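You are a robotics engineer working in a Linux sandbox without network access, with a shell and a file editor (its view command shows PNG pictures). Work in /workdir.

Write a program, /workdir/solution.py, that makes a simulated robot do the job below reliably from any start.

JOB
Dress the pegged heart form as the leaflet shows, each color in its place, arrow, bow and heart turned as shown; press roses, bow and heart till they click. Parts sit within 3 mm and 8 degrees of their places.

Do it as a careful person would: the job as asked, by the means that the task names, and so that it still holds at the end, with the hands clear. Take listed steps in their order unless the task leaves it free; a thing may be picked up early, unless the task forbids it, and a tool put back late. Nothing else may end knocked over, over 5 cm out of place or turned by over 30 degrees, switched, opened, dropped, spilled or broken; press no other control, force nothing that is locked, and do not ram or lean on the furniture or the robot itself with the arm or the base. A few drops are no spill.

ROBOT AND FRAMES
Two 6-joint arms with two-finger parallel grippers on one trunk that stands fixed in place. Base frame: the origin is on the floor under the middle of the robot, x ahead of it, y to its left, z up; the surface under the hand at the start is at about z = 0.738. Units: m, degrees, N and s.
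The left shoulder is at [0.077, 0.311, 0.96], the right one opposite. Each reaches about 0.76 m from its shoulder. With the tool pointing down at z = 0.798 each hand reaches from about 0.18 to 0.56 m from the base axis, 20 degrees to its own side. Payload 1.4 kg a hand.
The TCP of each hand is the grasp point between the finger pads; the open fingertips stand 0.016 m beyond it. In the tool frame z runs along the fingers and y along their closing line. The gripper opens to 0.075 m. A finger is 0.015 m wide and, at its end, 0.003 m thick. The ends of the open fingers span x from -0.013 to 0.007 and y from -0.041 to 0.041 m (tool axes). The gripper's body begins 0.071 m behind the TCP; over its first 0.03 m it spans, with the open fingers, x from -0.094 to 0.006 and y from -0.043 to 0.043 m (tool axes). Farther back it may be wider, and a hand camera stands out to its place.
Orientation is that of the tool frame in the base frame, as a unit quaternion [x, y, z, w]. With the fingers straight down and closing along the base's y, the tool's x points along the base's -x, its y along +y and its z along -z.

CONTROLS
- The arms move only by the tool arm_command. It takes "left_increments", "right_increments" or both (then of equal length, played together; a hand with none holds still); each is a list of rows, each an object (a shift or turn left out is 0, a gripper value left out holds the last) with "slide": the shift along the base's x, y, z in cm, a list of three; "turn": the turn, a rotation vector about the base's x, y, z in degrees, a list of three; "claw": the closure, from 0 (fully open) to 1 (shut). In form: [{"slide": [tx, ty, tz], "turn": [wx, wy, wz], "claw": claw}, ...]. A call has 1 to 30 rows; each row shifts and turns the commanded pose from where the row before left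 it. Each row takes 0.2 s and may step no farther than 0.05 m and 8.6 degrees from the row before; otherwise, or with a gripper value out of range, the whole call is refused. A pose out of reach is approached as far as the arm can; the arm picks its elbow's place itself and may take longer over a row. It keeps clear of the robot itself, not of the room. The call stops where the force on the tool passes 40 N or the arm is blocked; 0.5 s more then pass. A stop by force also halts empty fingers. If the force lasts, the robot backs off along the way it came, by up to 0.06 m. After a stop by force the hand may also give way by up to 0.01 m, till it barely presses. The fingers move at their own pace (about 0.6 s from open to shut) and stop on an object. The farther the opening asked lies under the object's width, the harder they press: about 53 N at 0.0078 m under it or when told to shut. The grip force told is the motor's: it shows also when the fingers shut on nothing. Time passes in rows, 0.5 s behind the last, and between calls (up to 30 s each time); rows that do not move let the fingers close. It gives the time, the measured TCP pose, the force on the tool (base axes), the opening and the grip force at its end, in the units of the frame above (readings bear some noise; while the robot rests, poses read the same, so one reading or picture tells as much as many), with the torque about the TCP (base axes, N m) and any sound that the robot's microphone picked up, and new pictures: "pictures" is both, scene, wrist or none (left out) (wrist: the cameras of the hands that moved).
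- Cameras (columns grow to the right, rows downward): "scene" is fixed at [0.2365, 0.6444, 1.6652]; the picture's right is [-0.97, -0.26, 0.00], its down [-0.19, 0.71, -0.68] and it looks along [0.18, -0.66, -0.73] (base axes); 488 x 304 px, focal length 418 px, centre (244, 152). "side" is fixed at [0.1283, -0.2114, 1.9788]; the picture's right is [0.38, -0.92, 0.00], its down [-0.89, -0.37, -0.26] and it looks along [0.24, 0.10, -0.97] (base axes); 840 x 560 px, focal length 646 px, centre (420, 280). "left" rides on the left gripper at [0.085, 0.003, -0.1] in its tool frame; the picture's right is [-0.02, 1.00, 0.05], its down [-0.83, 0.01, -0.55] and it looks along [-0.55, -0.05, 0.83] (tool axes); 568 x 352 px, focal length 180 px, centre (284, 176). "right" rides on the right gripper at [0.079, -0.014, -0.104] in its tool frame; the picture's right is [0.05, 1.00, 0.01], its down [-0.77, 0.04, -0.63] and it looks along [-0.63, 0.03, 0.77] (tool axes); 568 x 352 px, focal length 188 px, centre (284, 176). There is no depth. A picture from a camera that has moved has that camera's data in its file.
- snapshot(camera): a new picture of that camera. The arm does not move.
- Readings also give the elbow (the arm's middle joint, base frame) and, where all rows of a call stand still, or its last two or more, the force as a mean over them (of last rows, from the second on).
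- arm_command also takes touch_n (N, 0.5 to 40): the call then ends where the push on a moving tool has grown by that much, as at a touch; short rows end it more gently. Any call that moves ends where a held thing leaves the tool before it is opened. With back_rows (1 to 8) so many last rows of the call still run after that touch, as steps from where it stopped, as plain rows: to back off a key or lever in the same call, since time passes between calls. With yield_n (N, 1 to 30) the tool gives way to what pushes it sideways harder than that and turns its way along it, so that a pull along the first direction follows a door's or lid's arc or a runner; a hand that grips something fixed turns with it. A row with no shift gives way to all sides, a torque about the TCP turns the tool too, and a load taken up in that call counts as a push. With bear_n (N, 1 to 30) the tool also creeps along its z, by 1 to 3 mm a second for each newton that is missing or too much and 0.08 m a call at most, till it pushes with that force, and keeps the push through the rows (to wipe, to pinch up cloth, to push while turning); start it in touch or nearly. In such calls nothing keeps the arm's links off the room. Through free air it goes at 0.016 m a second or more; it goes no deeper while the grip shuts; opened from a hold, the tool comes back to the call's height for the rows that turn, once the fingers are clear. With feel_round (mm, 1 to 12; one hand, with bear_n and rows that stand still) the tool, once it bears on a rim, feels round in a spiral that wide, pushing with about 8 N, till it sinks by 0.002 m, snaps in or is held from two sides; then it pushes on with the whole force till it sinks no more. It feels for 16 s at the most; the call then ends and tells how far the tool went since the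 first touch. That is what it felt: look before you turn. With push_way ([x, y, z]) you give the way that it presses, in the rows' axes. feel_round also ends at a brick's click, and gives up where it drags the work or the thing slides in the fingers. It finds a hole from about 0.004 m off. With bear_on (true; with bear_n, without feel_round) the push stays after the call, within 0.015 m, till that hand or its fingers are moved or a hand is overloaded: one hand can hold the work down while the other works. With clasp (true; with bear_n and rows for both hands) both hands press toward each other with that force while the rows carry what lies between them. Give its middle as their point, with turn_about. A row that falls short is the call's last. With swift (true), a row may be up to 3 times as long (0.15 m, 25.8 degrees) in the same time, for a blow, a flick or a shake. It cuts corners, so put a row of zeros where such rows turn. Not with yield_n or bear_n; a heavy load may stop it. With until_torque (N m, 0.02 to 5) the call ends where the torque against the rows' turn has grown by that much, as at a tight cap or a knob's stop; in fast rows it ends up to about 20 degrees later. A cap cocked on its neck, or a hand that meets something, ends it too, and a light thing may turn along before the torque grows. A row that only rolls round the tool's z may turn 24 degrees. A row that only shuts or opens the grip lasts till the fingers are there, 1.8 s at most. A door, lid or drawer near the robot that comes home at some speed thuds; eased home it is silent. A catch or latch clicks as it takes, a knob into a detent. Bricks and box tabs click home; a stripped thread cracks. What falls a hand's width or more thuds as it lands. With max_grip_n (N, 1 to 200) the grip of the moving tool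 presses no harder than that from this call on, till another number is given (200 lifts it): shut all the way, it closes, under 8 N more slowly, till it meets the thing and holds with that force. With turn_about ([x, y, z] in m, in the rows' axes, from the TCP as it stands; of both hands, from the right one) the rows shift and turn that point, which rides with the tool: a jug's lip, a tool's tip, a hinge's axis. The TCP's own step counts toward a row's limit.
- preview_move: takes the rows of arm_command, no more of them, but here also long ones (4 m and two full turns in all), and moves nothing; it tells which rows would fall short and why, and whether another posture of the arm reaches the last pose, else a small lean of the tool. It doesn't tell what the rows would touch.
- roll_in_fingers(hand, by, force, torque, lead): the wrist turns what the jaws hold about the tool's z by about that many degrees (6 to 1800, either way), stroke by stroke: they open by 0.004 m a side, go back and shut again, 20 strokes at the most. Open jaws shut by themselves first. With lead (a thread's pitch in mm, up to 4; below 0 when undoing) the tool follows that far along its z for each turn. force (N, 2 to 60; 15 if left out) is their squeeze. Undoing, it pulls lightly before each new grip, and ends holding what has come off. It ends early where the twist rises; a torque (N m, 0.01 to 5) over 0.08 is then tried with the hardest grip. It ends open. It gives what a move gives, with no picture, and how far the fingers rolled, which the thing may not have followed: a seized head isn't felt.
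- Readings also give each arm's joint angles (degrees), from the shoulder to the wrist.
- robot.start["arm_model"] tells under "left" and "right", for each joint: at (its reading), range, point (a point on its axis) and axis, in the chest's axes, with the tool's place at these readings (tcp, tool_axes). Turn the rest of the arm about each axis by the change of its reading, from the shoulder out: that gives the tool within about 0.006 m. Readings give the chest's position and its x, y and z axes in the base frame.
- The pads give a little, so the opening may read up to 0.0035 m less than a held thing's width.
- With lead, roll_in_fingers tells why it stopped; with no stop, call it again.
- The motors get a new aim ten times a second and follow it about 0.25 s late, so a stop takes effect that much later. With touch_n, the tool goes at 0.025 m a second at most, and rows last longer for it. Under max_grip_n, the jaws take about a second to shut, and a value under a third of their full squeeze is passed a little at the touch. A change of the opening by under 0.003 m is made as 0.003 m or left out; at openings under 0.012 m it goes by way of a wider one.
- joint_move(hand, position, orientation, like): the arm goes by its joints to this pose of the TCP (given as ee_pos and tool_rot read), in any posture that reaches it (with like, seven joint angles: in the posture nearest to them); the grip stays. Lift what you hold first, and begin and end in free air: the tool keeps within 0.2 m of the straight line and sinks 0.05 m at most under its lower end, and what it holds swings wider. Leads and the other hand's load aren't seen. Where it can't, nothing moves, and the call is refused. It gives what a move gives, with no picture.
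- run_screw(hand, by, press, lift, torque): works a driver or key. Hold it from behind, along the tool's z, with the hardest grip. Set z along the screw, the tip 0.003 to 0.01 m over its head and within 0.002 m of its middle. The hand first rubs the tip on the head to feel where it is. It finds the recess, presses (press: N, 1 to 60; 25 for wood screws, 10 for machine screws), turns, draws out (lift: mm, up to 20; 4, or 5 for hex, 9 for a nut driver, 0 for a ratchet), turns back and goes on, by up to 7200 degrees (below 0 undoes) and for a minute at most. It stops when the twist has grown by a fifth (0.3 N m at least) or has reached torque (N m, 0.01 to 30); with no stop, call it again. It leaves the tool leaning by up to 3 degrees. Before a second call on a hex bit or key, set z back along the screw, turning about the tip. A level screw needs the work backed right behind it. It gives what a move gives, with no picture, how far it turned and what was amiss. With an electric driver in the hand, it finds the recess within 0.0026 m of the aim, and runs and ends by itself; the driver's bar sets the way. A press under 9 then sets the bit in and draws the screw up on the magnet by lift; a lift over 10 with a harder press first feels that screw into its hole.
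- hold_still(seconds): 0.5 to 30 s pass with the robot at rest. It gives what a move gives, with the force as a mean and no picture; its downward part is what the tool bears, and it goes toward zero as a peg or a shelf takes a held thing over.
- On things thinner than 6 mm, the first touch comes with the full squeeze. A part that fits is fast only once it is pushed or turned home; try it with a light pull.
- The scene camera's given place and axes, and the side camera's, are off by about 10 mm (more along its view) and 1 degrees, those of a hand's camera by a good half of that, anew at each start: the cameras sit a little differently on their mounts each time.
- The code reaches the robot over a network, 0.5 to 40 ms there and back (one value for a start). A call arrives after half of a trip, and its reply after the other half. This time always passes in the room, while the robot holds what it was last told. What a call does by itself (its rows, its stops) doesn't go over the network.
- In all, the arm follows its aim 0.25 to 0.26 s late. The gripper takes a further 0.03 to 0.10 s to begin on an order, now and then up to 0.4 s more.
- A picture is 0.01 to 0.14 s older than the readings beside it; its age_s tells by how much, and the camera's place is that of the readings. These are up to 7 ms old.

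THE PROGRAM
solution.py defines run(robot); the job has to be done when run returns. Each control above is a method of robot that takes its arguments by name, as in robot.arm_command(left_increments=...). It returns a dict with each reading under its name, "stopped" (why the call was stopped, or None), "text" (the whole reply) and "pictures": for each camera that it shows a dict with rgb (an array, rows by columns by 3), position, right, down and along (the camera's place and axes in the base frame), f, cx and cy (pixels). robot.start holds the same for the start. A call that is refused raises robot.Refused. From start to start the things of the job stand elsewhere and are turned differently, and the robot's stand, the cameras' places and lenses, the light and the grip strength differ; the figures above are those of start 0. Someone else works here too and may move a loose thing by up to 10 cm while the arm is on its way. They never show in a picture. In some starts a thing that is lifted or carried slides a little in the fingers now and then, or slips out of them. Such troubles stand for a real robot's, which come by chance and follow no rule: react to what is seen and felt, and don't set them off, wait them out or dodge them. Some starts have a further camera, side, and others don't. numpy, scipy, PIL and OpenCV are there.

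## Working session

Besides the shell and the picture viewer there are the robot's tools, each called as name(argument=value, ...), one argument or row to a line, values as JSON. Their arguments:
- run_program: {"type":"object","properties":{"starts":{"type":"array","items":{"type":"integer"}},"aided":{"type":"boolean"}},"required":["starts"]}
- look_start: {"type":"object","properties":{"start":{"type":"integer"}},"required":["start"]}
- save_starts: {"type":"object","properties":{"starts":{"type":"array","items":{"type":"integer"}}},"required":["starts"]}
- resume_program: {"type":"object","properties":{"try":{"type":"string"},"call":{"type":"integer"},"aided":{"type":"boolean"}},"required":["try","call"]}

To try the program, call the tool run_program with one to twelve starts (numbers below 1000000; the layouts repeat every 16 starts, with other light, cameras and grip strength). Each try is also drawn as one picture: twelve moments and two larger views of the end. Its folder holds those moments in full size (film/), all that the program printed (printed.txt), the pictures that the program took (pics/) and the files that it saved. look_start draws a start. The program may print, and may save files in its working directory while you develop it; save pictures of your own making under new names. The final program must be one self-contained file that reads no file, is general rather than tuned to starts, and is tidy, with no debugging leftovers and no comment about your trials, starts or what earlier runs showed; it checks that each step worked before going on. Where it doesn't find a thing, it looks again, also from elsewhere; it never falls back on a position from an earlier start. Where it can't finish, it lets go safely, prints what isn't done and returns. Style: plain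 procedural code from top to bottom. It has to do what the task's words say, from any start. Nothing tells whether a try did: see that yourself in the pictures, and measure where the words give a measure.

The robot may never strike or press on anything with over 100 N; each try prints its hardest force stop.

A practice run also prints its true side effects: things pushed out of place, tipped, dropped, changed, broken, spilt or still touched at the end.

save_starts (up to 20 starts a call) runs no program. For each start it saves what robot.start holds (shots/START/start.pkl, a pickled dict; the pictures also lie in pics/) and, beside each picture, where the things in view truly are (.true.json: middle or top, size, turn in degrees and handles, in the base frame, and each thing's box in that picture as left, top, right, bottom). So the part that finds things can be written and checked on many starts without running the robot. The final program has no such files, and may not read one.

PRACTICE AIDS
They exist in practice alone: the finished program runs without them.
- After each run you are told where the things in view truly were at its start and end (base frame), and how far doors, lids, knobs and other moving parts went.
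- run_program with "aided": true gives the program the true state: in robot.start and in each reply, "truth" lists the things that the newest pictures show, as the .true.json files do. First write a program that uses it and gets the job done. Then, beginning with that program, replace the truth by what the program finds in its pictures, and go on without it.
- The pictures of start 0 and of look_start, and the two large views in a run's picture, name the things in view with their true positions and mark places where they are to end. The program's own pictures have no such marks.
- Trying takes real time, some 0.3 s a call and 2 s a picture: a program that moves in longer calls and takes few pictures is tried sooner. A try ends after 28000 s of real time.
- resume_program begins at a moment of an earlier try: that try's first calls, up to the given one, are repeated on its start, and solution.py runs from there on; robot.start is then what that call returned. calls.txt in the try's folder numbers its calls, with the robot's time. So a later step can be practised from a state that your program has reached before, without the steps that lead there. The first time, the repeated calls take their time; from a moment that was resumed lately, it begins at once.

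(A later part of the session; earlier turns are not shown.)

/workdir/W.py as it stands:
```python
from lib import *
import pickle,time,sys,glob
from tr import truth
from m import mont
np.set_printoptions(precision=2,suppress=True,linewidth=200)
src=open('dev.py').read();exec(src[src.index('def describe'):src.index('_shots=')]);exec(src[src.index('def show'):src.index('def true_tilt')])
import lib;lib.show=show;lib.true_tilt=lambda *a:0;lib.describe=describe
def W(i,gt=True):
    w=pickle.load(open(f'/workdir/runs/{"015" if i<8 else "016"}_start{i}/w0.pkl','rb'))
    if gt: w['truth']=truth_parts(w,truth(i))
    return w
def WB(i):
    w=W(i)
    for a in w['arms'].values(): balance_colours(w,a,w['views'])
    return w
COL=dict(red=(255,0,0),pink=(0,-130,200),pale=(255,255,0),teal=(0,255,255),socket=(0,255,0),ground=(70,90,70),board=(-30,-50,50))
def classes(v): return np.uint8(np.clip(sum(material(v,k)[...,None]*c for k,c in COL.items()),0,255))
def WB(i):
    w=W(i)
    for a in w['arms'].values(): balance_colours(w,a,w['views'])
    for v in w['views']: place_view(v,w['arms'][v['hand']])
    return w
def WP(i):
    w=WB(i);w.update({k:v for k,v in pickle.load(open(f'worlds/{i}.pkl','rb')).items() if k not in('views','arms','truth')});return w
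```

```bash
cd /workdir && cat src/60_plan.py src/70_handle.py
```

```text
# ---------------------------------------------------------------- choosing grasps

# Ways to grip the flat parts: the point between the fingers (mm), the fingertips' height, the hand's heading
# in the part's frame, the part's width there, and a cost.
GRIPS = {"heart": [((0, 0), 4, 0, 45, 5), ((-6.2, 3.3), 4, 44.4, 44, 0), ((6.2, 3.3), 4, -44.4, 44, 0),
                   ((0, 9), 4, 90, 51, 0.8)],
         "bow": [((0, 0), 6.5, 0, 21, 0), ((0, 0), 6.5, 15, 21, 0.4), ((0, 0), 6.5, -15, 21, 0.4),
                 ((0, -8), 5, 90, 68.5, 1.5), ((24.7, -3.5), 6, -32, 20, 2.5), ((-24.7, -3.5), 6, 32, 20, 2.5)],
         "arrow": [((x, 0), 3.5, 0, 16.4, 0) for x in (0, 25, -25, 45, -45, 65, -65)]}
BANKS = {"heart": (0,), "bow": (0, 15, -15, 20, -20), "arrow": (0, 9, -9)}    # banked, the hand reaches farther


def grasps(world, arm, kind, pose):
    """Tool poses that hold a part which lies so, each with the part's width there and a cost."""
    size = world["scale"] * MM
    if kind != "rose":
        for ((x, y), tip, yaw, width, cost), back, tilt, bank in itertools.product(
                GRIPS[kind], (0, 180), np.arange(-20, 46, 5) * DEG, np.array(BANKS[kind]) * DEG):
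            height = tip * MM + 7 * MM * abs(np.sin(tilt)) + width * size / 2 * abs(bank)
            turn = tool_turn((yaw + back) * DEG, tilt, bank)
            if width * size < OPENING - 4 * MM:
                middle = [x * size, y * size, height] + tool_turn((yaw + back) * DEG, 0, bank)[:, 2] * -15 * MM * np.cos(tilt)
                yield pose @ frame(middle, turn), width * size, cost + ((tilt / DEG - 5) / 30) ** 2 + abs(bank / DEG) / 1.5
        return
    point = carry(pose, UP * BLOOM_HEIGHT * size)
    ground = part_balls("rose", pose, world["scale"])[:, 2].min()
    if np.sin(lean(pose)) < 0.2:
        yaws = bearing(arm, point) + np.arange(-105, 106, 15) * DEG
    else:
        yaws = np.arctan2(pose[1, 2], pose[0, 2]) + np.array([0, np.pi])
    for yaw, tilt in itertools.product(yaws, [-45, -38, -30, *range(-20, 46, 5), 48]):
        tool = frame(point, tool_turn(yaw, tilt * DEG))
        sunk = ground + 4 * MM - carry(tool, FINGER[:, :3])[:, 2].min()
        back = max(sunk / np.cos(tilt * DEG), 6 * MM if tilt > 40 else 0)
        yield tool @ frame([0, 0, -back]), BLOOM_WIDTH * size, 0


def opening_for(width):
    return min(width + 12 * MM, OPENING)


def best_opening(world, arm, part, tool, width):
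    """The opening that leaves the fingers the most room, both inside and outside."""
    blocks, joints = obstacles(world, arm, (part, *world["arms"].values())), readings_for(arm, tool)

    def crowding(opening):
        gaps = np.r_[(opening - width) / 2, gaps_to(blocks, arm_balls(arm, joints, opening)[:2 * len(FINGER)])]
        return np.exp(-gaps / (4 * MM)).sum() + 2 * opening
    return min(np.linspace(opening_for(width), OPENING, 12), key=crowding)


def withdrawn(tool, height):
    """The tool pose lifted, and if it is close to the robot's base plate, also moved away from that."""
    return frame([height * (tool[0, 3] < PLATE_FRONT + 0.035), 0, height]) @ tool


def awkwardness(arm, blocks, tool, width):
    """The cost of coming down to a tool pose; infinite where the arm can't."""
    joints = readings_for(arm, tool)
    room = np.minimum(joints - LOWEST, HIGHEST - joints) - np.array([2, 2, 2, 4, 4, 4]) * DEG
    if room.min() < 0:
        return np.inf
    balls = arm_balls(arm, joints, opening_for(width))
    gaps = gaps_to(blocks, balls)
    near, lifts = blocks[gaps < 0.06], [(withdrawn(tool, height) - tool)[:, 3] for height in (0.012, 0.025, 0.04)]
    if gaps.min() < 1 * MM or min(gaps_to(near, balls + lift).min() for lift in lifts) < 1 * MM:
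        return np.inf
    # A stretched elbow counts most, as the arm then can't be steered finely.
    return (3 * np.exp(-gaps / (4 * MM)).sum() + np.exp(-room / (10 * DEG)) @ [1, 1, 12, 1, 1, 1]
            + 0.3 * (joints[5] / (90 * DEG)) ** 2 + (joints[4] / (40 * DEG)) ** 2)


def holds(world, arm, part, pose):
    """The ways for an arm to pick up a part that lies so, cheapest first: cost, tool pose, width."""
    blocks, best = obstacles(world, arm, (part, *world["arms"].values())), {}
    for index, (tool, width, cost) in enumerate(grasps(world, arm, part["kind"], pose)):
        cost += awkwardness(arm, blocks, tool, width)
        key = tuple(np.round(pose[:3, 2] @ tool[:3, :3] * 20)) if part["kind"] == "rose" else index
        if cost < best.get(key, (np.inf,))[0]:
            best[key] = cost, tool, width
    return sorted(best.values(), key=lambda hold: hold[0])


def setting(arm, blocks, kind, grip, width, target):
    """The best way to bring a held part to a target: the cost, and the part's pose, which for a rose may be turned."""
    targets = [target]
    if kind == "rose":
        ahead = heading(target @ inv(grip)) + np.pi
        targets = [nudged(target, np.r_[0, 0, 0, 0, 0, bearing(arm, target[:3, 3]) - ahead + turn])
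                   for turn in np.arange(-105, 106, 15) * DEG]
    return min(((awkwardness(arm, blocks, each @ inv(grip), width), each) for each in targets), key=lambda way: way[0])


def slant_of(grip):
    """The hand's tilt at which a rose that it holds so is upright."""
    return np.arctan2(-grip[0, 2], -grip[2, 2])


def grip_on(kind, tool, pose):
    """How a part that lies so will sit in the fingers; a flat one turns its sides square to them."""
    grip = inv(tool) @ pose
    if kind in ("rose", "bow"):
        return grip
    pivot = frame(10 * MM * UP)
    return pivot @ frame([0, 0, 0], rotation_of(np.cross(grip[:3, 2], unit(grip[:3, 2] * [1, 0, 1])))) @ inv(pivot) @ grip


def direct_move(world, part, pose, target):
    """The best way for one arm to take a part from a pose to its place, or None."""
    moves = []
    for arm in world["arms"].values() if lean(pose) < 15 * DEG else ():
        blocks = obstacles(world, arm, (part, *world["arms"].values()))
        for cost, tool, width in holds(world, arm, part, pose):
            grip = grip_on(part["kind"], tool, pose)
            if part["kind"] == "rose":
                # The camera has to see the socket under the bloom.
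                slant = slant_of(grip) / DEG
                cost += ((slant - 22) / (18 if slant > 22 else 10)) ** 2 if 3 < slant < 50 else np.inf
            if part["kind"] == "arrow":
                # The camera should look down on the nearer hole.
                cost += ((grip[0, 3] + 0.045) / 0.04) ** 2
            if cost < min([move["cost"] for move in moves], default=np.inf):
                extra, goal = setting(arm, blocks, part["kind"], grip, width, target)
                if extra < np.inf:
                    moves.append(dict(cost=cost + extra, arm=arm, part=part, hold=inv(pose) @ tool, width=width, goal=goal))
    return min(moves, key=lambda move: move["cost"], default=None)


def free_spots(world, part):
    """Level poses on the board or the table with room round them for this part, in random order."""
    kind, chance = part["kind"], world["chance"]
    blocks = obstacles(world, world["arms"]["left"], (part, *world["arms"].values()))[1:]
    low, high = world["board outline"].min(0) - 0.12, world["board outline"].max(0) + 0.12
    for _ in range(4000):
        pose = resting(world, kind, np.r_[chance.uniform(low, high), 0], spin(2, chance.uniform(0, 2 * np.pi)))
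        balls = part_balls(kind, pose, world["scale"])
        rim = cv2.convexHull(np.float32(balls[:, :2]))[:, 0]
        depths = np.array([depth_in(world["board outline"], point) for point in rim])
        if ((depths.min() > 0.012 or depths.max() < -0.012) and gaps_to(blocks, balls).min() > 0.022
                and min(depth_in(world["table outline"], point) for point in rim) > 0.05):
            yield pose


def laying(world, arm, blocks, part, grip, width, spot):
    """The best way to set a held part down at a spot: the cost, its pose when let go, and that in which it will lie.

    A rose is set upright; one that is upset is turned far enough to tip onto its side."""
    if part["kind"] != "rose":
        return awkwardness(arm, blocks, spot @ inv(grip), width), spot, spot
    upset, slant, ways = lean(part["pose"]) > 115 * DEG, slant_of(grip), [(np.inf, spot, spot)]
    tilts = np.sign(slant) * np.array([48, 42, 36, 30]) * DEG if upset else [slant - np.clip(slant, -6 * DEG, 6 * DEG)]
    for tilt, turn in itertools.product(tilts, np.arange(-100, 101, 25) * DEG):
        pose = resting(world, "rose", spot[:3, 3], tool_turn(bearing(arm, spot[:3, 3]) + turn, tilt) @ grip[:3, :3])
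        if lean(pose) < 103 * DEG:
            cost = awkwardness(arm, blocks, raised(pose, 2 * MM) @ inv(grip), width) + (lean(pose) / (80 * DEG)) ** 6
            tipped = spin(2, np.arctan2(pose[1, 2], pose[0, 2])) @ spin(1, 62 * DEG)
            ways.append((cost, pose, resting(world, "rose", spot[:3, 3], tipped) if upset else spot))
    return min(ways, key=lambda way: way[0])


def onward_cost(world, part, pose, target):
    """How hard it will be to go on with a part that lies so."""
    if lean(pose) > 15 * DEG:
        return min([cost + (slant_of(inv(tool) @ pose) / (30 * DEG)) ** 2 for arm in world["arms"].values()
                    for cost, tool, _ in holds(world, arm, part, pose)], default=np.inf)
    move = direct_move(world, part, pose, target)
    if move:
        return move["cost"]
    off = between(pose, target)
    return 30 + 30 * norm(off[:3]) + 10 * abs(off[5]) * (part["kind"] != "rose")


def relay_move(world, part, target):
    """The best way to put a part down where it can be taken better, or None."""
    pose, takings, moves = part["pose"], [], []
    for arm in world["arms"].values():
        blocks = obstacles(world, arm, (part, *world["arms"].values()))
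        takings += [(cost, arm, blocks, tool, width) for cost, tool, width in holds(world, arm, part, pose)[:25]]
    for spot in itertools.islice(free_spots(world, part), 250 if takings else 0):
        best = dict(cost=np.inf)
        for cost, arm, blocks, tool, width in sorted(takings, key=lambda taking: taking[0]):
            if cost + 1 < best["cost"] and norm((spot[:3, 3] - arm["base"])[:2]) < 0.66:
                extra, goal, rest = laying(world, arm, blocks, part, grip_on(part["kind"], tool, pose), width, spot)
                if cost + extra < best["cost"]:
                    best = dict(cost=cost + extra, arm=arm, part=part, hold=inv(pose) @ tool, width=width, goal=goal, rest=rest)
        least = min([move["cost"] for move in moves], default=np.inf)
        if best["cost"] < np.inf:
            best["cost"] += 2 * norm(spot[:3, 3] - part["pose"][:3, 3])
            best["cost"] += onward_cost(world, part, best["rest"], target) if best["cost"] < least else 0
            moves.append(best)
        if len(moves) > 20 and least < 25:
            break
    return min([move for move in moves if move["cost"] < np.inf], key=lambda move: move["cost"], default=None)


def place_of(world, spot):
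    return frame(np.array(spot[:3]) * world["scale"] * MM, spin(2, spot[3]))


# ---------------------------------------------------------------- handling

PLAY = {"rose": (0.5, 0.01), "heart": (0.7, 6), "bow": (0.7, 6), "arrow": (0.7, 3)}    # likely pitch and yaw in the fingers


def sight_part(world, view, part, reach):
    """Measures a lying part afresh. Tells whether it still lies there."""
    view, spread = unhidden(world, view, part), np.r_[reach / 2, reach / 2, 2.5 * MM, LYING[part["kind"]][3:5], 5 * DEG]
    rough, agreement, _ = fit_colours(world, part["name"], part["pose"], [view], reach, np.diag(spread[:3]))
    pose, share = max((fit_part(world, part["kind"], start, [view], spread, (4, 2.5, 1.5), frame(start[:3, 3]))
                       for start in (part["pose"], rough)), key=lambda fit: fit[1])
    note("sight", show(between(part["pose"], rough))[:3], agreement, show(between(part["pose"], pose))[[0, 1, 2, 5]], share)  #D
    shot(world, view, [(part["kind"], pose)], "sight")  #D
    if agreement < 0.15 or (part["kind"] != "rose" and share < 0.5):
        return False
    part["pose"] = pose if share > 0.3 and lean(pose) < 15 * DEG else rough
    return True


def vanished(world, view):
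    """The loose parts in whose places the picture shows bare ground."""
    masks = [cover(view, [carry(part["pose"], corners) for _, corners in pieces_of(world, part["kind"])]) * view["free"]
             for part in loose_parts(world)]
    return [part for part, mask in zip(loose_parts(world), masks)
            if best_views([view], middle_of(world, part["name"], part["pose"]), 1)
            and (material(view, "ground") * mask).sum() > 0.8 * mask.sum() + 30]


def check_grip(world, arm, fresh=False):
    """Measures how the part sits in the fingers, when it is freshly gripped or has slid.

    Gives the picture, and whether the part was seen well in it."""
    view, part = look(arm), arm["load"]
    if arm["width"] < 8 * MM:
        raise RuntimeError("the " + part["name"] + " has left the fingers")
    upward, seen = arm["pose"][2, :3], in_hand(view)
    ahead = unit(np.cross([0, 1, 0], upward))
    pivot = frame([0, 0, 0], np.array([ahead, np.cross(upward, ahead), upward]).T)
    spread = np.array([3 * MM, 3 * MM, 2 * MM, 0.01 * DEG, *np.multiply(PLAY[part["kind"]], DEG)])
    rough, agreement, _ = fit_colours(world, part["name"], arm["grip"], [seen], 0.012, (pivot[:3, :3] * spread[:3]).T)
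    grip, share = max((fit_part(world, part["kind"], start, [seen], spread, (4, 2.5, 1.5), pivot)
                       for start in (arm["grip"], rough)), key=lambda fit: fit[1])
    slide = norm(project(seen, ends_of(world, part, grip)) - project(seen, ends_of(world, part, arm["grip"])), axis=1).max()
    note("grip", show(between(inv(pivot) @ arm["grip"], inv(pivot) @ rough))[:3], agreement, show(between(inv(pivot) @ arm["grip"], inv(pivot) @ grip)), share, "slide", slide, arm["width"], true_tilt(world, part))  #D
    if fresh or slide > 1.5:
        arm["grip"], part["pose"] = grip, arm["pose"] @ grip
    return view, agreement > 0.1 and (part["kind"] == "rose" or share > 0.4)


def pick(world, move):
    """Picks a part up. Tells whether it lay as expected; if not, it has been looked for again."""
    arm, part = move["arm"], move["part"]
    park(world, other_arm(world, arm))
    tool, lever = part["pose"] @ move["hold"], LEVERS[part["kind"]] / 3
    travel(world, arm, withdrawn(tool, 0.05), best_opening(world, arm, part, tool, move["width"]), 2, picture=True)
    # Where the open fingers barely fit round the part, they halt over it to take aim.
    halt = 0.017 * (move["width"] > OPENING - 0.012)
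    for height, reach in ((0.025, 0.016), (halt, 0.008), (None, 0.006)):
        view = look(arm)
        gone = vanished(world, view) if sight_part(world, view, part, reach) else [part]
        if gone:
            note("GONE", [each["name"] for each in gone])  #D
            look_again(world, gone)
            return False
        tool = part["pose"] @ move["hold"]
        if height is not None:
            glide(arm, withdrawn(tool, height), 0.007, rest=2, picture=True)
    note("down", show(between(tool, arm["pose"])))  #D
    if halt:
        steer(arm, np.eye(4), raised(tool, halt), lever, 0.8 * MM)
    steer(arm, np.eye(4), tool, lever, (3 if part["kind"] == "rose" else 1.6) * MM)
    stay(arm, 4, width=0, picture=True)
    if abs(arm["width"] + MM - move["width"]) > 7 * MM:
        note("width", arm["width"], move["width"])  #D
        raise RuntimeError("the fingers did not close on the " + part["name"])
    arm.update(load=part, grip=grip_on(part["kind"], arm["pose"], part["pose"]), origin=part["pose"], clicks=0)
    check_grip(world, arm, fresh=True)
    glide(arm, withdrawn(arm["pose"], 0.04), rest=0)
    return True


def locate_place(world, view, place):
    """Where this picture shows a place on the form, which may have been pushed a little."""
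    form, share = fit_work(world, view, world["form"], world["form"] @ place)
    for radius in (7 * MM, 14 * MM):
        if share < 0.6:
            starts = [frame(shift) @ world["form"] for shift in layers(circle(radius, count=8), 0)]
            form, share = max([fit_work(world, view, start, start @ place) for start in starts] + [(form, share)],
                              key=lambda fit: fit[1])
    note("form", show(between(world["form"] @ place, form @ place)), share)  #D
    if share < 0.4:
        raise RuntimeError("the form is not where it was")
    move_form(world, nudged(world["form"], between(world["form"], form) * [1, 1, 0, 0, 0, 1]))
    return form @ place


def feel_for_peg(arm, drop):
    """Lets the part down by the shoulder, then feels round till it sinks onto its peg."""
    point, shoulder = (arm["pose"] @ arm["grip"])[:3, 3], np.eye(6)[1]
    start = np.where(shoulder, arm["joints"] + friction(arm, arm["joints"]), arm["aim"])
    command(arm, np.linspace(start, start - shoulder * drop / motion_matrix(arm, arm["joints"], point)[2, 1], 6))
    note("lowered", ((arm["pose"] @ arm["grip"])[:3, 3] - point) / MM, drop, arm["force"])  #D
    point = (arm["pose"] @ arm["grip"])[:3, 3]  #D
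    play(arm, [{}] * 3, bear_n=14, feel_round=10, push_way=[0, 0, -1])
    note("felt", ((arm["pose"] @ arm["grip"])[:3, 3] - point) / MM, arm["clicks"])  #D
    reset_aim(arm)


def press(arm, forces):
    """Pushes the held part straight down, harder and harder, till it clicks. Tells whether it did."""
    joints = arm["joints"]
    give = motion_matrix(arm, joints, (arm["pose"] @ arm["grip"])[:3, 3])[2] / STIFFNESS
    for force in forces:
        command(arm, [(arm["aim"] + joints - force * give) / 2] + [joints - force * give] * 3)
        if arm["clicks"] > 0:
            break
    note("pressed", force, arm["force"], arm["clicks"] > 0)  #D
    command(arm, np.linspace(arm["aim"], joints, 4)[1:])
    return arm["clicks"] > 0


def seat(world, move):
    """Puts the held part on its peg and presses it home."""
    arm, part, size = move["arm"], move["part"], world["scale"] * MM
    place = inv(world["form"]) @ move["goal"]
    travel(world, arm, raised(move["goal"] @ inv(arm["grip"]), 0.045), rest=2, picture=True)
    view, clear = check_grip(world, arm)
    if not clear:
        raise RuntimeError("the " + part["name"] + " sits askew in the fingers")
    goal = locate_place(world, view, place)
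    for attempt in range(8):
        glide(arm, raised(goal @ inv(arm["grip"]), 0.018), 0.007, picture=True)
        goal = locate_place(world, check_grip(world, arm)[0], place)
        # Under a push a rose creeps away from the arm, so it starts a little short. Later attempts start at random.
        short = unit((arm["base"] - goal[:3, 3]) * [1, 1, 0]) * (0.7 * MM if part["kind"] == "rose" else 0)
        top = frame(short + np.r_[world["chance"].normal(0, 0.7 * MM * (attempt > 1), 2), PEG_TOP * size]) @ goal
        note("before", show(between(goal, part["pose"])))  #D
        steer(arm, arm["grip"], top, LEVERS[part["kind"]], 0.5 * MM, 6 * MM)
        feel_for_peg(arm, part["pose"][2, 3] - top[2, 3] + 6 * MM)
        if arm["clicks"] > 0:
            return
        view = check_grip(world, arm)[0]
        goal = locate_place(world, view, place)
        note("LOWERED", attempt, show(between(goal, part["pose"])), arm["force"])  #D
        shot(world, view, [(part["kind"], part["pose"]), ("peg", goal)], "low")  #D
        misses = ends_of(world, part, part["pose"]) - ends_of(world, part, goal)
        if misses[:, 2].max() > 4.5 * MM:
            # It rests on the peg's top, which tells how far from the camera it is.
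            ray = unit(part["pose"][:3, 3] - view["camera"][:3, 3])
            part["pose"][:3, 3] += ray * np.clip(0.7 * (PEG_TOP * size - misses[:, 2].max()) / ray[2], -3 * MM, 3 * MM)
            arm["grip"] = inv(arm["pose"]) @ part["pose"]
        elif norm(misses[:, :2].mean(0)) < 3 * MM and (part["kind"] == "arrow" or press(arm, (15, 20, 26, 32))):
            return
    raise RuntimeError("the " + part["name"] + " does not go home")


def let_go(world, arm):
    part, arm["load"] = arm["load"], None
    stay(arm, 3, width=best_opening(world, arm, part, arm["pose"], arm["width"]))
    glide(arm, withdrawn(arm["pose"], 0.05), picture=True)


def set_down(world, arm, goal, rest):
    """Lets the held part go at a pose on the board or the table, and sees whether it comes to rest as expected."""
    part, tool = arm["load"], goal @ inv(arm["grip"])
    travel(world, arm, withdrawn(tool, 0.04), rest=2, picture=True)
    check_grip(world, arm)
    for step in (0.007, 0.003):
        gap = part_balls(part["kind"], part["pose"], world["scale"])[:, 2].min() - ground_height(world, tool[:3, 3])
        if gap > 2 * MM:
            glide(arm, frame([*tool[:2, 3], arm["pose"][2, 3] - gap], tool[:3, :3]), step, rest=1)
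    note("set down", show(between(goal, part["pose"])), arm["force"])  #D
    let_go(world, arm)
    part["pose"] = rest
    if lean(part["pose"]) > 15 * DEG or not sight_part(world, look(arm), part, 0.016):
        look_again(world, [part])
```

```bash
cd /workdir && cat src/80_job.py dev.py; ls -la runs/021_start1 | head -20; ls -la --time-style=full-iso runs/021_start*/log.txt
```

```text
# ---------------------------------------------------------------- the job

def is_done(world, step):
    return any(part.get("step") == step for part in world["parts"])


def relay(world, move):
    note("===== relay", describe(move), move["goal"][:2, 3] * 100, lean(move["goal"]) / DEG)  #D
    if pick(world, move):
        set_down(world, move["arm"], move["goal"], move["rest"])


def make_way(world, parts, target):
    """Brings one of these parts to where it can be taken better, or else clears a neighbour away."""
    neighbours = [each for each in loose_parts(world) if each["name"] != parts[0]["name"]
                  and norm(each["pose"][:3, 3] - parts[0]["pose"][:3, 3]) < 0.11]
    for part in parts + sorted(neighbours, key=lambda each: norm(each["pose"][:3, 3] - parts[0]["pose"][:3, 3])):
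        if move := relay_move(world, part, target):
            return relay(world, move)
    raise RuntimeError("no way to take the " + parts[0]["name"])


def work_on(world, step):
    """Does the next thing that a step of the leaflet needs."""
    name, place = step[0], place_of(world, step[1])
    parts, target = [part for part in loose_parts(world) if part["name"] == name], world["form"] @ place
    if not parts:
        raise RuntimeError("no " + name + " in sight")
    doubtful = [part for part in parts if lean(part["pose"]) > 15 * DEG and not part.get("seen close")]
    move = min(filter(None, (direct_move(world, part, part["pose"], target) for part in parts)),
               key=lambda move: move["cost"], default=None)
    move and note("=====", describe(move))  #D
    if move is None and doubtful:
        look_again(world, doubtful[:1])
    elif move is None:
        make_way(world, parts, target)
    elif move["cost"] > 7 and (easier := relay_move(world, move["part"], target)) and easier["cost"] + 3 < move["cost"]:
        relay(world, easier)
    elif pick(world, move):
        seat(world, move)
        move["part"].update(step=step, place=place)
        let_go(world, move["arm"])
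        move["part"]["pose"] = world["form"] @ place
        if is_astray(world, [look(move["arm"])], move["part"]):
            raise RuntimeError("the " + name + " is not seen in its place")


def free_hands(world):
    """Puts down what a hand still holds, and lifts the hands clear."""
    for arm in world["arms"].values():
        part = arm["load"]
        if part and "place" not in part and arm["width"] > 8 * MM and not arm["clicks"]:
            glide(arm, raised(arm["pose"], 0.04))
            set_down(world, arm, arm["origin"], arm["origin"])
        if arm["load"] or arm["pose"][2, 3] < world["table"] + 0.09:
            let_go(world, arm)


def do_step(world, step):
    """Works on a step, taking stock after every mishap. Tells whether it got done."""
    for _ in range(16):
        try:
            if world["shaken"]:
                free_hands(world)
                take_stock(world)
                world["shaken"] = False
            if is_done(world, step):
                return True
            save_world(world)  #D
            work_on(world, step)
        except world["mishaps"] as mishap:
            print("Trying again:", mishap)
            note("MISHAP", mishap)  #D
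            world["shaken"] = True
    return False


def explore(world):
    """Measures the arms and finds form, board, leaflet and parts."""
    views = get_bearings(world)
    map_room(world, views)
    find_parts(world, views)


def dress_form(world):
    """Takes the leaflet's steps in their order and then looks the work over; what is amiss is done again."""
    for _ in range(2):
        if not all(do_step(world, step) for step in STEPS):
            return
        middle = world["form"][:3, 3]
        views = study(world, nearest_arm(world, middle), middle, 0.05, 5)
        forget(world, [part for part in world["parts"] if "place" in part and is_astray(world, views, part)])
        if all(is_done(world, step) for step in STEPS):
            return
        world["shaken"] = True


def attempt(world, action, *arguments):
    """Tries an action up to three times. Tells whether it went through."""
    for _ in range(3):
        try:
            action(world, *arguments)
            return True
        except world["mishaps"] as mishap:
            print("Held up:", mishap)
    return False


def run(robot):
    robot = wrap_robot(robot)  #D
    world = dict(arms={name: new_arm(robot, name) for name in ("left", "right")}, furniture=[], parts=[],
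                 form=frame([0, 0, TABLE_HEIGHT + 0.028]), table=TABLE_HEIGHT + 0.04, shaken=False,
                 chance=np.random.default_rng(1), mishaps=(RuntimeError, robot.Refused))
    if attempt(world, explore):
        attempt(world, dress_form)
        attempt(world, free_hands)
    for arm in world["arms"].values():
        attempt(world, park, arm)
    undone = [step[0] for step in STEPS if not is_done(world, step)]
    print("Not done: " + ", ".join(undone) if undone else "The form is dressed.")

# ---- development only
import pickle as _pk, time as _time
np.set_printoptions(precision=2,suppress=True,linewidth=200)
class Rec:
    def __init__(s,robot):
        s.r=robot;s.start=robot.start;s.Refused=robot.Refused;s.f=open('calls.pkl','wb');s.last=robot.start;s.n=0;s.t=robot.start.get('t',0);s.put('start',{},robot.start)
    def put(s,name,k,r):
        r=dict(r);r['pictures']={a:dict(b,rgb=cv2.imencode('.png',b['rgb'],[cv2.IMWRITE_PNG_COMPRESSION,1])[1]) for a,b in r.get('pictures',{}).items()}
        _pk.dump((name,k,r),s.f);s.f.flush()
    def __getattr__(s,name):
        def f(**k):
            try: r=getattr(s.r,name)(**k)
            except s.Refused as e:
                s.put(name,k,{'refused':str(e)});note('REFUSED',name,str(e)[:200]);raise
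            s.n+=1;s.put(name,k,r);s.last=r;s.t=r.get('t',s.t)
            x=[l for l in r['text'].split('\n') if not l.startswith(('t:','left_','right_','chest','left joints','right joints'))]
            if name!='preview_move' and (x or r['stopped']): note('  reply:',[l[:150] for l in x] or r['stopped'])
            return r
        return f
_log=open('log.txt','w');_R=[None]
def note(*a):
    print(f'[{_R[0].n} {_R[0].t:.0f}]' if _R[0] else '',*[round(float(x),4) if isinstance(x,(float,np.floating)) else x for x in a],file=_log,flush=True)
def wrap_robot(robot):
    _R[0]=Rec(robot);return _R[0]
def things(name): return [t for t in _R[0].last.get('truth',[]) if t['name'].endswith(name)]
def tool_at(p,yaw,tilt): return frame(p,spin(2,yaw*DEG)@spin(1,-tilt*DEG)@DOWN)
def save_world(world):
    w=dict(world,arms={k:dict(a,robot=None,picture=None) for k,a in world['arms'].items()},mishaps=None)
    _pk.dump(w,open(f'w{_R[0].n}.pkl','wb'))
def load_world(robot,path):
    w=_pk.load(open(path,'rb'));w['mishaps']=(RuntimeError,robot.Refused);w.setdefault('chance',np.random.default_rng(1))
    for a in w['arms'].values(): a['robot']=robot;take_readings(a,robot.start);a['picture']=None
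    return w
def describe(m):
    a=m['arm'];T=m['part']['pose']@m['hold'];m=dict(m,grip=grip_on(m['part']['kind'],T,m['part']['pose']));U=m['goal']@inv(m['grip'])
    return f"{m['part']['name']} {m['part']['pose'][:2,3]*100} {a['name'][0].upper()} tilt{np.degrees(np.arcsin(-T[2,0])):.0f}>{np.degrees(np.arcsin(-U[2,0])):.0f} roll{readings_for(a,T)[5]/DEG:.0f}>{readings_for(a,U)[5]/DEG:.0f}"+(f" w{m['width']/MM:.0f} x{inv(m['grip'])[0,3]/MM:.0f} bank{np.degrees(np.arcsin(T[2,1])):.0f}" if m['part']['kind']!='rose' else '')+f" ={m['cost']:.1f}"
def truth_parts(world,T=None):
    T=T or _R[0].last['truth'];f=[t for t in T if 'form' in t['name']]
    if f and 'G' not in world: f=f[0];world['G']=world['form']@inv(frame([*f['centre'][:2],f['foot_top_z'][0]+.02*world['scale']],spin(2,f['yaw']*DEG)))
    o=[];s=world['scale']*MM
    for t in T:
        k=t['name'].split()[-1]
        if k in SHAPES:
            off,dy={'rose':((0,0),0),'heart':((0,0),-24.3),'bow':((-4,12.5),0),'arrow':((1,0),0)}[k]
            o.append(dict(kind=k,pose=world['G']@frame(t['centre'],spin(2,t['yaw']*DEG)@spin(0,t['tilt']*DEG))@frame([off[0]*s,off[1]*s,-t['size'][2]/2],spin(2,dy*DEG))))
    return o
_shots=[0]
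def shot(world,view,items,tag='',half=None):
    P=[project(view,carry(T,p)) for k,T in items for _,p,_ in silhouette(view,pieces_of(world,k) if k!='peg' else [('x',layers(circle(2.5),0,9)*MM)],T)]
    uv=np.vstack(P) if P else view['centre'][None];c=(uv.min(0)+uv.max(0))/2;h=half or np.abs(uv-c).max()*1.2+6
    im=cv2.warpAffine(view['rgb'],np.array([[h/150,0,c[0]-h],[0,h/150,c[1]-h]]),(300,300),flags=cv2.INTER_CUBIC|cv2.WARP_INVERSE_MAP)
    for u in (uv-c+h)*150/h: cv2.circle(im,(int(u[0]+.5),int(u[1]+.5)),0,(255,255,0))
    im=im[::-1,::-1,::-1].copy();cv2.putText(im,f'{_R[0].n if _R[0] else ""} {tag}',(3,14),0,.45,(255,255,0));cv2.imwrite(f's{_shots[0]:03d}.png',im);_shots[0]+=1
def show(c): return np.asarray(c)*np.repeat([1e3,1/DEG],3)
def true_tilt(world,part):
    T=things(part['kind'])
    if not T: return ''
    t=min(T,key=lambda t:norm(t['centre']-part['pose'][:3,3]));return f"true tilt {t['tilt']} yaw {t['yaw']} mine {lean(part['pose'])/DEG:.1f}"
def start_truth(i):
    import json,glob
    o=[]
    for f in glob.glob(f'/workdir/shots/{i}/pics/*.true.json'):
        for t in json.load(open(f))['things']:
            t.pop('box',None)
            if t not in o:o.append(t)
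    return o
total 316252
drwxr-xr-x  4 agent agent     12288 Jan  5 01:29 .
drwxr-xr-x 54 agent agent      4096 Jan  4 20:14 ..
-rw-r--r--  1 agent agent 299171137 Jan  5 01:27 calls.pkl
-rw-r--r--  1 agent agent     76453 Jan  1  1970 calls.txt
drwxr-xr-x  2 agent agent      4096 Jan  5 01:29 film
-rw-r--r--  1 agent agent   1565522 Jan  1  1970 film.png
-rw-r--r--  1 agent agent    340358 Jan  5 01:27 log.txt
drwxr-xr-x  2 agent agent     69632 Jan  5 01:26 pics
-rw-r--r--  1 agent agent       931 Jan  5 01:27 printed.txt
-rw-r--r--  1 agent agent     82616 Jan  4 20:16 s000.png
-rw-r--r--  1 agent agent     82806 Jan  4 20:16 s001.png
-rw-r--r--  1 agent agent     85374 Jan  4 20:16 s002.png
-rw-r--r--  1 agent agent     90650 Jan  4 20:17 s003.png
-rw-r--r--  1 agent agent     93773 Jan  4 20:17 s004.png
-rw-r--r--  1 agent agent     92064 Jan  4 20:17 s005.png
-rw-r--r--  1 agent agent     85675 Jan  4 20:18 s006.png
-rw-r--r--  1 agent agent     82635 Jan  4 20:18 s007.png
-rw-r--r--  1 agent agent     89844 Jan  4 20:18 s008.png
-rw-r--r--  1 agent agent     86238 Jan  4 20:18 s009.png
-rw-r--r-- 1 agent agent 340358 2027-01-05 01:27:03.217265266 +0000 runs/021_start1/log.txt
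-rw-r--r-- 1 agent agent  40651 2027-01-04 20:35:33.887677367 +0000 runs/021_start10/log.txt
-rw-r--r-- 1 agent agent  20885 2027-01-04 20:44:54.103700996 +0000 runs/021_start13/log.txt
-rw-r--r-- 1 agent agent  59745 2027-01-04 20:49:01.868258054 +0000 runs/021_start3/log.txt
-rw-r--r-- 1 agent agent  53213 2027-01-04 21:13:25.927773198 +0000 runs/021_start6/log.txt
-rw-r--r-- 1 agent agent  76406 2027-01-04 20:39:08.875686435 +0000 runs/021_start8/log.txt
```

```bash
cd /workdir && grep -E '=====|MISHAP|GONE|reply|REFUSED' runs/021_start1/log.txt | cut -c1-220 | grep -v 'Feeling\|felt round' | head -90
```

```text
[90 165] ===== red rose [54.44  9.57] R tilt40>40 roll15>-12 =2.1
[107 214]   reply: ['the right tool went since the first touch: [-0.0004, 0.0003, -0.0008]', 'heard: snap', 'stopped in row 3 (right hand): it sank and bears again, or is held from two sides; the commanded pose is now th
[110 218] ===== red rose [57.47 18.75] L tilt30>30 roll-0>14 =1.2
[125 248]   reply: ['the left tool went since the first touch: [-0.0003, 0.0001, -0.001]', 'heard: snap', 'stopped in row 3 (left hand): it sank and bears again, or is held from two sides; the commanded pose is now the m
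[128 252] ===== red rose [48.16 24.42] L tilt35>35 roll-0>-1 =1.4
[144 285]   reply: ['the left tool went since the first touch: [-0.0002, 0.0004, -0.0012]', 'heard: snap', 'stopped in row 3 (left hand): it sank and bears again, or is held from two sides; the commanded pose is now the 
[147 289] ===== cream rose [34.66 -1.7 ] R tilt25>25 roll1>17 =0.7
[169 336]   reply: ['the right tool went since the first touch: [-0.0004, 0.0005, -0.0012]', 'heard: snap', 'stopped in row 3 (right hand): it sank and bears again, or is held from two sides; the commanded pose is now th
[172 340] ===== cream rose [44.72  4.29] R tilt30>30 roll2>2 =1.1
[190 373]   reply: ['the right tool went since the first touch: [0.0, 0.0002, -0.0012]', 'heard: snap', 'stopped in row 3 (right hand): it sank and bears again, or is held from two sides; the commanded pose is now the me
[193 377] ===== cream rose [37.69 20.98] R tilt35>35 roll2>-46 =1.8
[210 409]   reply: ['the right tool went since the first touch: [-0.0003, 0.0003, -0.0008]', 'heard: snap', 'stopped in row 3 (right hand): it sank and bears again, or is held from two sides; the commanded pose is now th
[213 413] ===== cream rose [63.41  2.33] L tilt45>45 roll-0>-43 =3.3
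[229 447]   reply: ['the left tool went since the first touch: [0.0002, 0.0005, -0.0085]', 'heard: snap', 'stopped in row 3 (left hand): it sank and bears again, or is held from two sides; the commanded pose is now the m
[232 451] ===== pink rose [43.29 12.05] R tilt30>30 roll2>47 =1.6
[250 497]   reply: ['the right tool went since the first touch: [0.0028, 0.0014, -0.0105]', 'heard: snap', 'stopped in row 3 (right hand): it sank and bears again, or is held from two sides; the commanded pose is now the
[253 501] ===== pink rose [50.61 16.07] R tilt45>45 roll2>2 =4.5
[272 539]   reply: ['the right tool went since the first touch: [-0.0001, 0.0002, -0.0011]', 'heard: snap', 'stopped in row 3 (right hand): it sank and bears again, or is held from two sides; the commanded pose is now th
[275 543] ===== relay pink rose [64.06 10.53] L tilt48>42 roll-0>-1 =1.2 [41.63 -2.33] 6.0
[287 573]   reply: ['stops so far: 1, the hardest at 40 N', 'stopped in row 8 (left hand): the force on the tool passed its limit at 40 N (the readings are from after the stop); the commanded pose is now the mea']
[288 574]   reply: ['stops so far: 1, the hardest at 40 N']
[288 574] MISHAP stopped in row 8 (left hand): the force on the tool passed its limit at 40 N (the readings are from after the stop); the commanded pose is now the measured one
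[289 575]   reply: ['stops so far: 1, the hardest at 40 N']
[290 576]   reply: ['stops so far: 1, the hardest at 40 N']
[291 579]   reply: ['stops so far: 1, the hardest at 40 N']
[292 581]   reply: ['stops so far: 1, the hardest at 40 N']
[293 582]   reply: ['stops so far: 1, the hardest at 40 N']
[294 584]   reply: ['stops so far: 1, the hardest at 40 N']
[295 585]   reply: ['stops so far: 1, the hardest at 40 N']
[296 589]   reply: ['stops so far: 1, the hardest at 40 N']
[297 590]   reply: ['stops so far: 1, the hardest at 40 N']
[298 592]   reply: ['stops so far: 1, the hardest at 40 N']
[299 593]   reply: ['stops so far: 1, the hardest at 40 N']
[300 596]   reply: ['stops so far: 1, the hardest at 40 N']
[301 597]   reply: ['stops so far: 1, the hardest at 40 N']
[302 599]   reply: ['stops so far: 1, the hardest at 40 N']
[303 599]   reply: ['stops so far: 1, the hardest at 40 N']
[304 602]   reply: ['stops so far: 1, the hardest at 40 N']
[305 602]   reply: ['stops so far: 1, the hardest at 40 N']
[306 605]   reply: ['stops so far: 1, the hardest at 40 N']
[307 606]   reply: ['stops so far: 1, the hardest at 40 N']
[308 608]   reply: ['stops so far: 1, the hardest at 40 N']
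[309 609]   reply: ['stops so far: 1, the hardest at 40 N']
[310 611]   reply: ['stops so far: 1, the hardest at 40 N']
[311 612]   reply: ['stops so far: 1, the hardest at 40 N']
[312 615]   reply: ['stops so far: 1, the hardest at 40 N']
[313 615]   reply: ['stops so far: 1, the hardest at 40 N']
[314 618]   reply: ['stops so far: 1, the hardest at 40 N']
[315 618]   reply: ['stops so far: 1, the hardest at 40 N']
[316 621]   reply: ['stops so far: 1, the hardest at 40 N']
[317 621]   reply: ['stops so far: 1, the hardest at 40 N']
[318 624]   reply: ['stops so far: 1, the hardest at 40 N']
[319 625]   reply: ['stops so far: 1, the hardest at 40 N']
[320 627]   reply: ['stops so far: 1, the hardest at 40 N']
[321 628]   reply: ['stops so far: 1, the hardest at 40 N']
[322 630]   reply: ['stops so far: 1, the hardest at 40 N']
[323 631]   reply: ['stops so far: 1, the hardest at 40 N']
[324 633]   reply: ['stops so far: 1, the hardest at 40 N']
[325 634]   reply: ['stops so far: 1, the hardest at 40 N']
[326 637]   reply: ['stops so far: 1, the hardest at 40 N']
[327 638]   reply: ['stops so far: 1, the hardest at 40 N']
[328 640]   reply: ['stops so far: 1, the hardest at 40 N']
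[329 640]   reply: ['stops so far: 1, the hardest at 40 N']
[330 643]   reply: ['stops so far: 1, the hardest at 40 N']
[331 644]   reply: ['stops so far: 1, the hardest at 40 N']
[332 647]   reply: ['stops so far: 1, the hardest at 40 N']
[333 647]   reply: ['stops so far: 1, the hardest at 40 N']
[334 651]   reply: ['stops so far: 1, the hardest at 40 N']
[335 652]   reply: ['stops so far: 1, the hardest at 40 N']
[336 655]   reply: ['stops so far: 1, the hardest at 40 N']
[337 655]   reply: ['stops so far: 1, the hardest at 40 N']
[338 658]   reply: ['stops so far: 1, the hardest at 40 N']
[339 659]   reply: ['stops so far: 1, the hardest at 40 N']
[340 662]   reply: ['stops so far: 1, the hardest at 40 N']
[340 662] ===== relay pink rose [63.48 10.31] L tilt48>42 roll-0>-0 =1.1 [44.57  3.39] 6.0
[341 673]   reply: ['stops so far: 1, the hardest at 40 N']
[342 675]   reply: ['stops so far: 1, the hardest at 40 N']
[343 675]   reply: ['stops so far: 1, the hardest at 40 N']
[344 680]   reply: ['stops so far: 1, the hardest at 40 N']
[345 682]   reply: ['stops so far: 1, the hardest at 40 N']
[346 684]   reply: ['stops so far: 1, the hardest at 40 N']
[347 686]   reply: ['stops so far: 1, the hardest at 40 N']
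[348 688]   reply: ['stops so far: 1, the hardest at 40 N']
[349 688]   reply: ['stops so far: 1, the hardest at 40 N']
[350 691]   reply: ['stops so far: 1, the hardest at 40 N']
[351 694]   reply: ['stops so far: 1, the hardest at 40 N']
[352 695]   reply: ['stops so far: 1, the hardest at 40 N']
[353 697]   reply: ['stops so far: 1, the hardest at 40 N']
[353 697] ===== pink rose [43.93  3.94] R tilt20>20 roll2>-43 =0.6
[354 698]   reply: ['stops so far: 1, the hardest at 40 N']
```

```bash
cd /workdir && cat q22.py; cat q16.py; cat q11.py; cat rp.py; cat calls.py; df -h /workdir | tail -1
```

```text
from rp import *
# per seat attempt: tool-tip offset from where it finally snapped
OUT=[]
for d in sys.argv[1:]:
    L=log(d);kind={};cur=None;marks={}
    for n,l in L:
        if l.startswith('====='): cur=(n,' '.join(l.split()[1:3]).split(' [')[0],re.search(r'tilt\S+',l).group(0),re.search(r'roll\S+',l).group(0))
        if l.startswith('felt'): marks[n]=cur
    hist={};rows={}
    for i,w,k,r,v in replay(d,only=()):
        h='left' if 'left_increments' in k or k.get('hand')=='left' else 'right';a=w['arms'][h]
        hist[i]=(a['pose'].copy(),a['base'],r['t'])
        if i in marks:
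            m=re.search(r'first touch: (\[.*?\])',r['text']);rows.setdefault(marks[i],[]).append((hist[i-1][0],hist[i][0],a['base'],'snap' in r['text'],r['t']-hist[i-1][2]))
    for key,R in rows.items():
        if 'arrow' in key[1] or not R[-1][3]: continue
        off=inv(R[-1][1])@frame(R[-1][1][:3,3]-UP*(0.027 if 'rose' in key[1] else .02))
        end=(R[-1][1]@off)[:3,3];S=spin(2,np.arctan2(*(end-R[-1][2])[1::-1]))
        for a,b,_,s,st in R: OUT.append((key[1].split()[-1],((a@off)[:3,3]-end)@S/MM,((b@off)[:3,3]-end)@S/MM,s,st))
im=np.full((400,1000,3),255,np.uint8)
for j,ks in enumerate((['rose'],['bow','heart'])):
    c=np.array([250+500*j,200])
    for r in range(1,8): cv2.circle(im,c.tolist(),r*30,(210,210,210))
    for k,a,b,s,t in OUT:
        if k in ks:
            p=np.int32(c+a[:2]*[30,-30]).tolist();cv2.circle(im,p,4,(0,160,0) if s else (255,0,0),-1 if a[2]<10.5 else 1);s and cv2.putText(im,f'{t:.0f}',(p[0]+4,p[1]-2),0,.33,(0,0,0))
    print(ks,sum(s for k,a,b,s,t in OUT if k in ks),sum(k in ks for k,*_ in OUT))
mont([im],1,'v/m.png')
import sys
from calls import *
from m import mont
d=sys.argv[1];want=[int(x) for x in sys.argv[2:]];ims=[]
for i,(n,k,r) in enumerate(calls(d)):
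    if i in want:
        for p in r['pictures'].values():
            im=cv2.imdecode(p['rgb'],1)[::-1,::-1].copy();cv2.putText(im,str(i),(5,20),0,.6,(255,255,0));ims.append(im)
    if i>max(want): break
mont(ims,min(3,len(ims)),'v/m.png')
import sys,glob
from W import *
from calls import *
d,h,lo,hi=sys.argv[1],sys.argv[2],int(sys.argv[3]),int(sys.argv[4])
ws=sorted(int(f.split('/w')[-1][:-4]) for f in glob.glob(f'runs/{d}/w*.pkl'));w0=max(x for x in ws if x<=lo)
w=pickle.load(open(f'runs/{d}/w{w0}.pkl','rb'));a=w['arms'][h];C=chain(a,a['aim'])[0]
for i,(n,k,r) in enumerate(calls(d)):
    if i<=w0 or h+'_increments' not in k: continue
    if i>hi: break
    j0=a['joints'].copy();A=[]
    for row in k[h+'_increments']:
        C=nudged(C,np.r_[np.array(row.get('slide',[0,0,0]))/100,np.array(row.get('turn',[0,0,0]))*DEG]);A.append(joints_of(stance_of(a,C)))
    take_readings(a,r)
    if i>=lo: print(i,len(A),'goal',(A[-1]-j0)[:5]/DEG,'got',(a['joints']-j0)[:5]/DEG,a['joints'][1:4]/DEG,r[h+'_ft_force'])
from W import *
from calls import calls
import re
def replay(d,lo=0,hi=10**9,only=None):
    "yields i, world (last saved), call args, reply, view"
    ws=sorted(int(f.split('/w')[-1][:-4]) for f in glob.glob(f'/workdir/runs/{d}/w*.pkl'));w=None
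    first=int(re.match(r'\[(\d+)',open(f'/workdir/runs/{d}/log.txt').readline()).group(1));off=first if first>50 and 'found arrow' not in open(f'/workdir/runs/{d}/log.txt').readline() else 0
    for i,(n,k,r) in enumerate(calls(d)):
        i+=off
        if i>hi: return
        v=None
        if w is not None and 'text' in r:
            for h,a in w['arms'].items():
                if h+'_increments' in k or k.get('hand')==h:
                    want=i>=lo and h in r['pictures'] and (only is None or i in only)
                    if want: r['pictures'][h]['rgb']=cv2.imdecode(r['pictures'][h]['rgb'],1)
                    take_readings(a,r)
                    if want: v=look(a)
            if i>=lo: yield i,w,k,r,v
        if i in ws and (i>=max([x for x in ws if x<lo],default=0)): w=pickle.load(open(f'/workdir/runs/{d}/w{i}.pkl','rb'))
def log(d): return [(int(m.group(1)),m.group(2)) for m in (re.match(r'\[(\d+) \d+\] (.*)',l) for l in open(f'/workdir/runs/{d}/log.txt')) if m]
import pickle,cv2
def calls(d,pics=False):
    f=open(f'/workdir/runs/{d}/calls.pkl','rb')
    while True:
        try: n,k,r=pickle.load(f)
        except (EOFError,pickle.UnpicklingError): return
        if pics:
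            for p in r.get('pictures',{}).values(): p['rgb']=cv2.imdecode(p['rgb'],1)
        yield n,k,r
/dev/vda        252G  7.8G   74G  10% /
```

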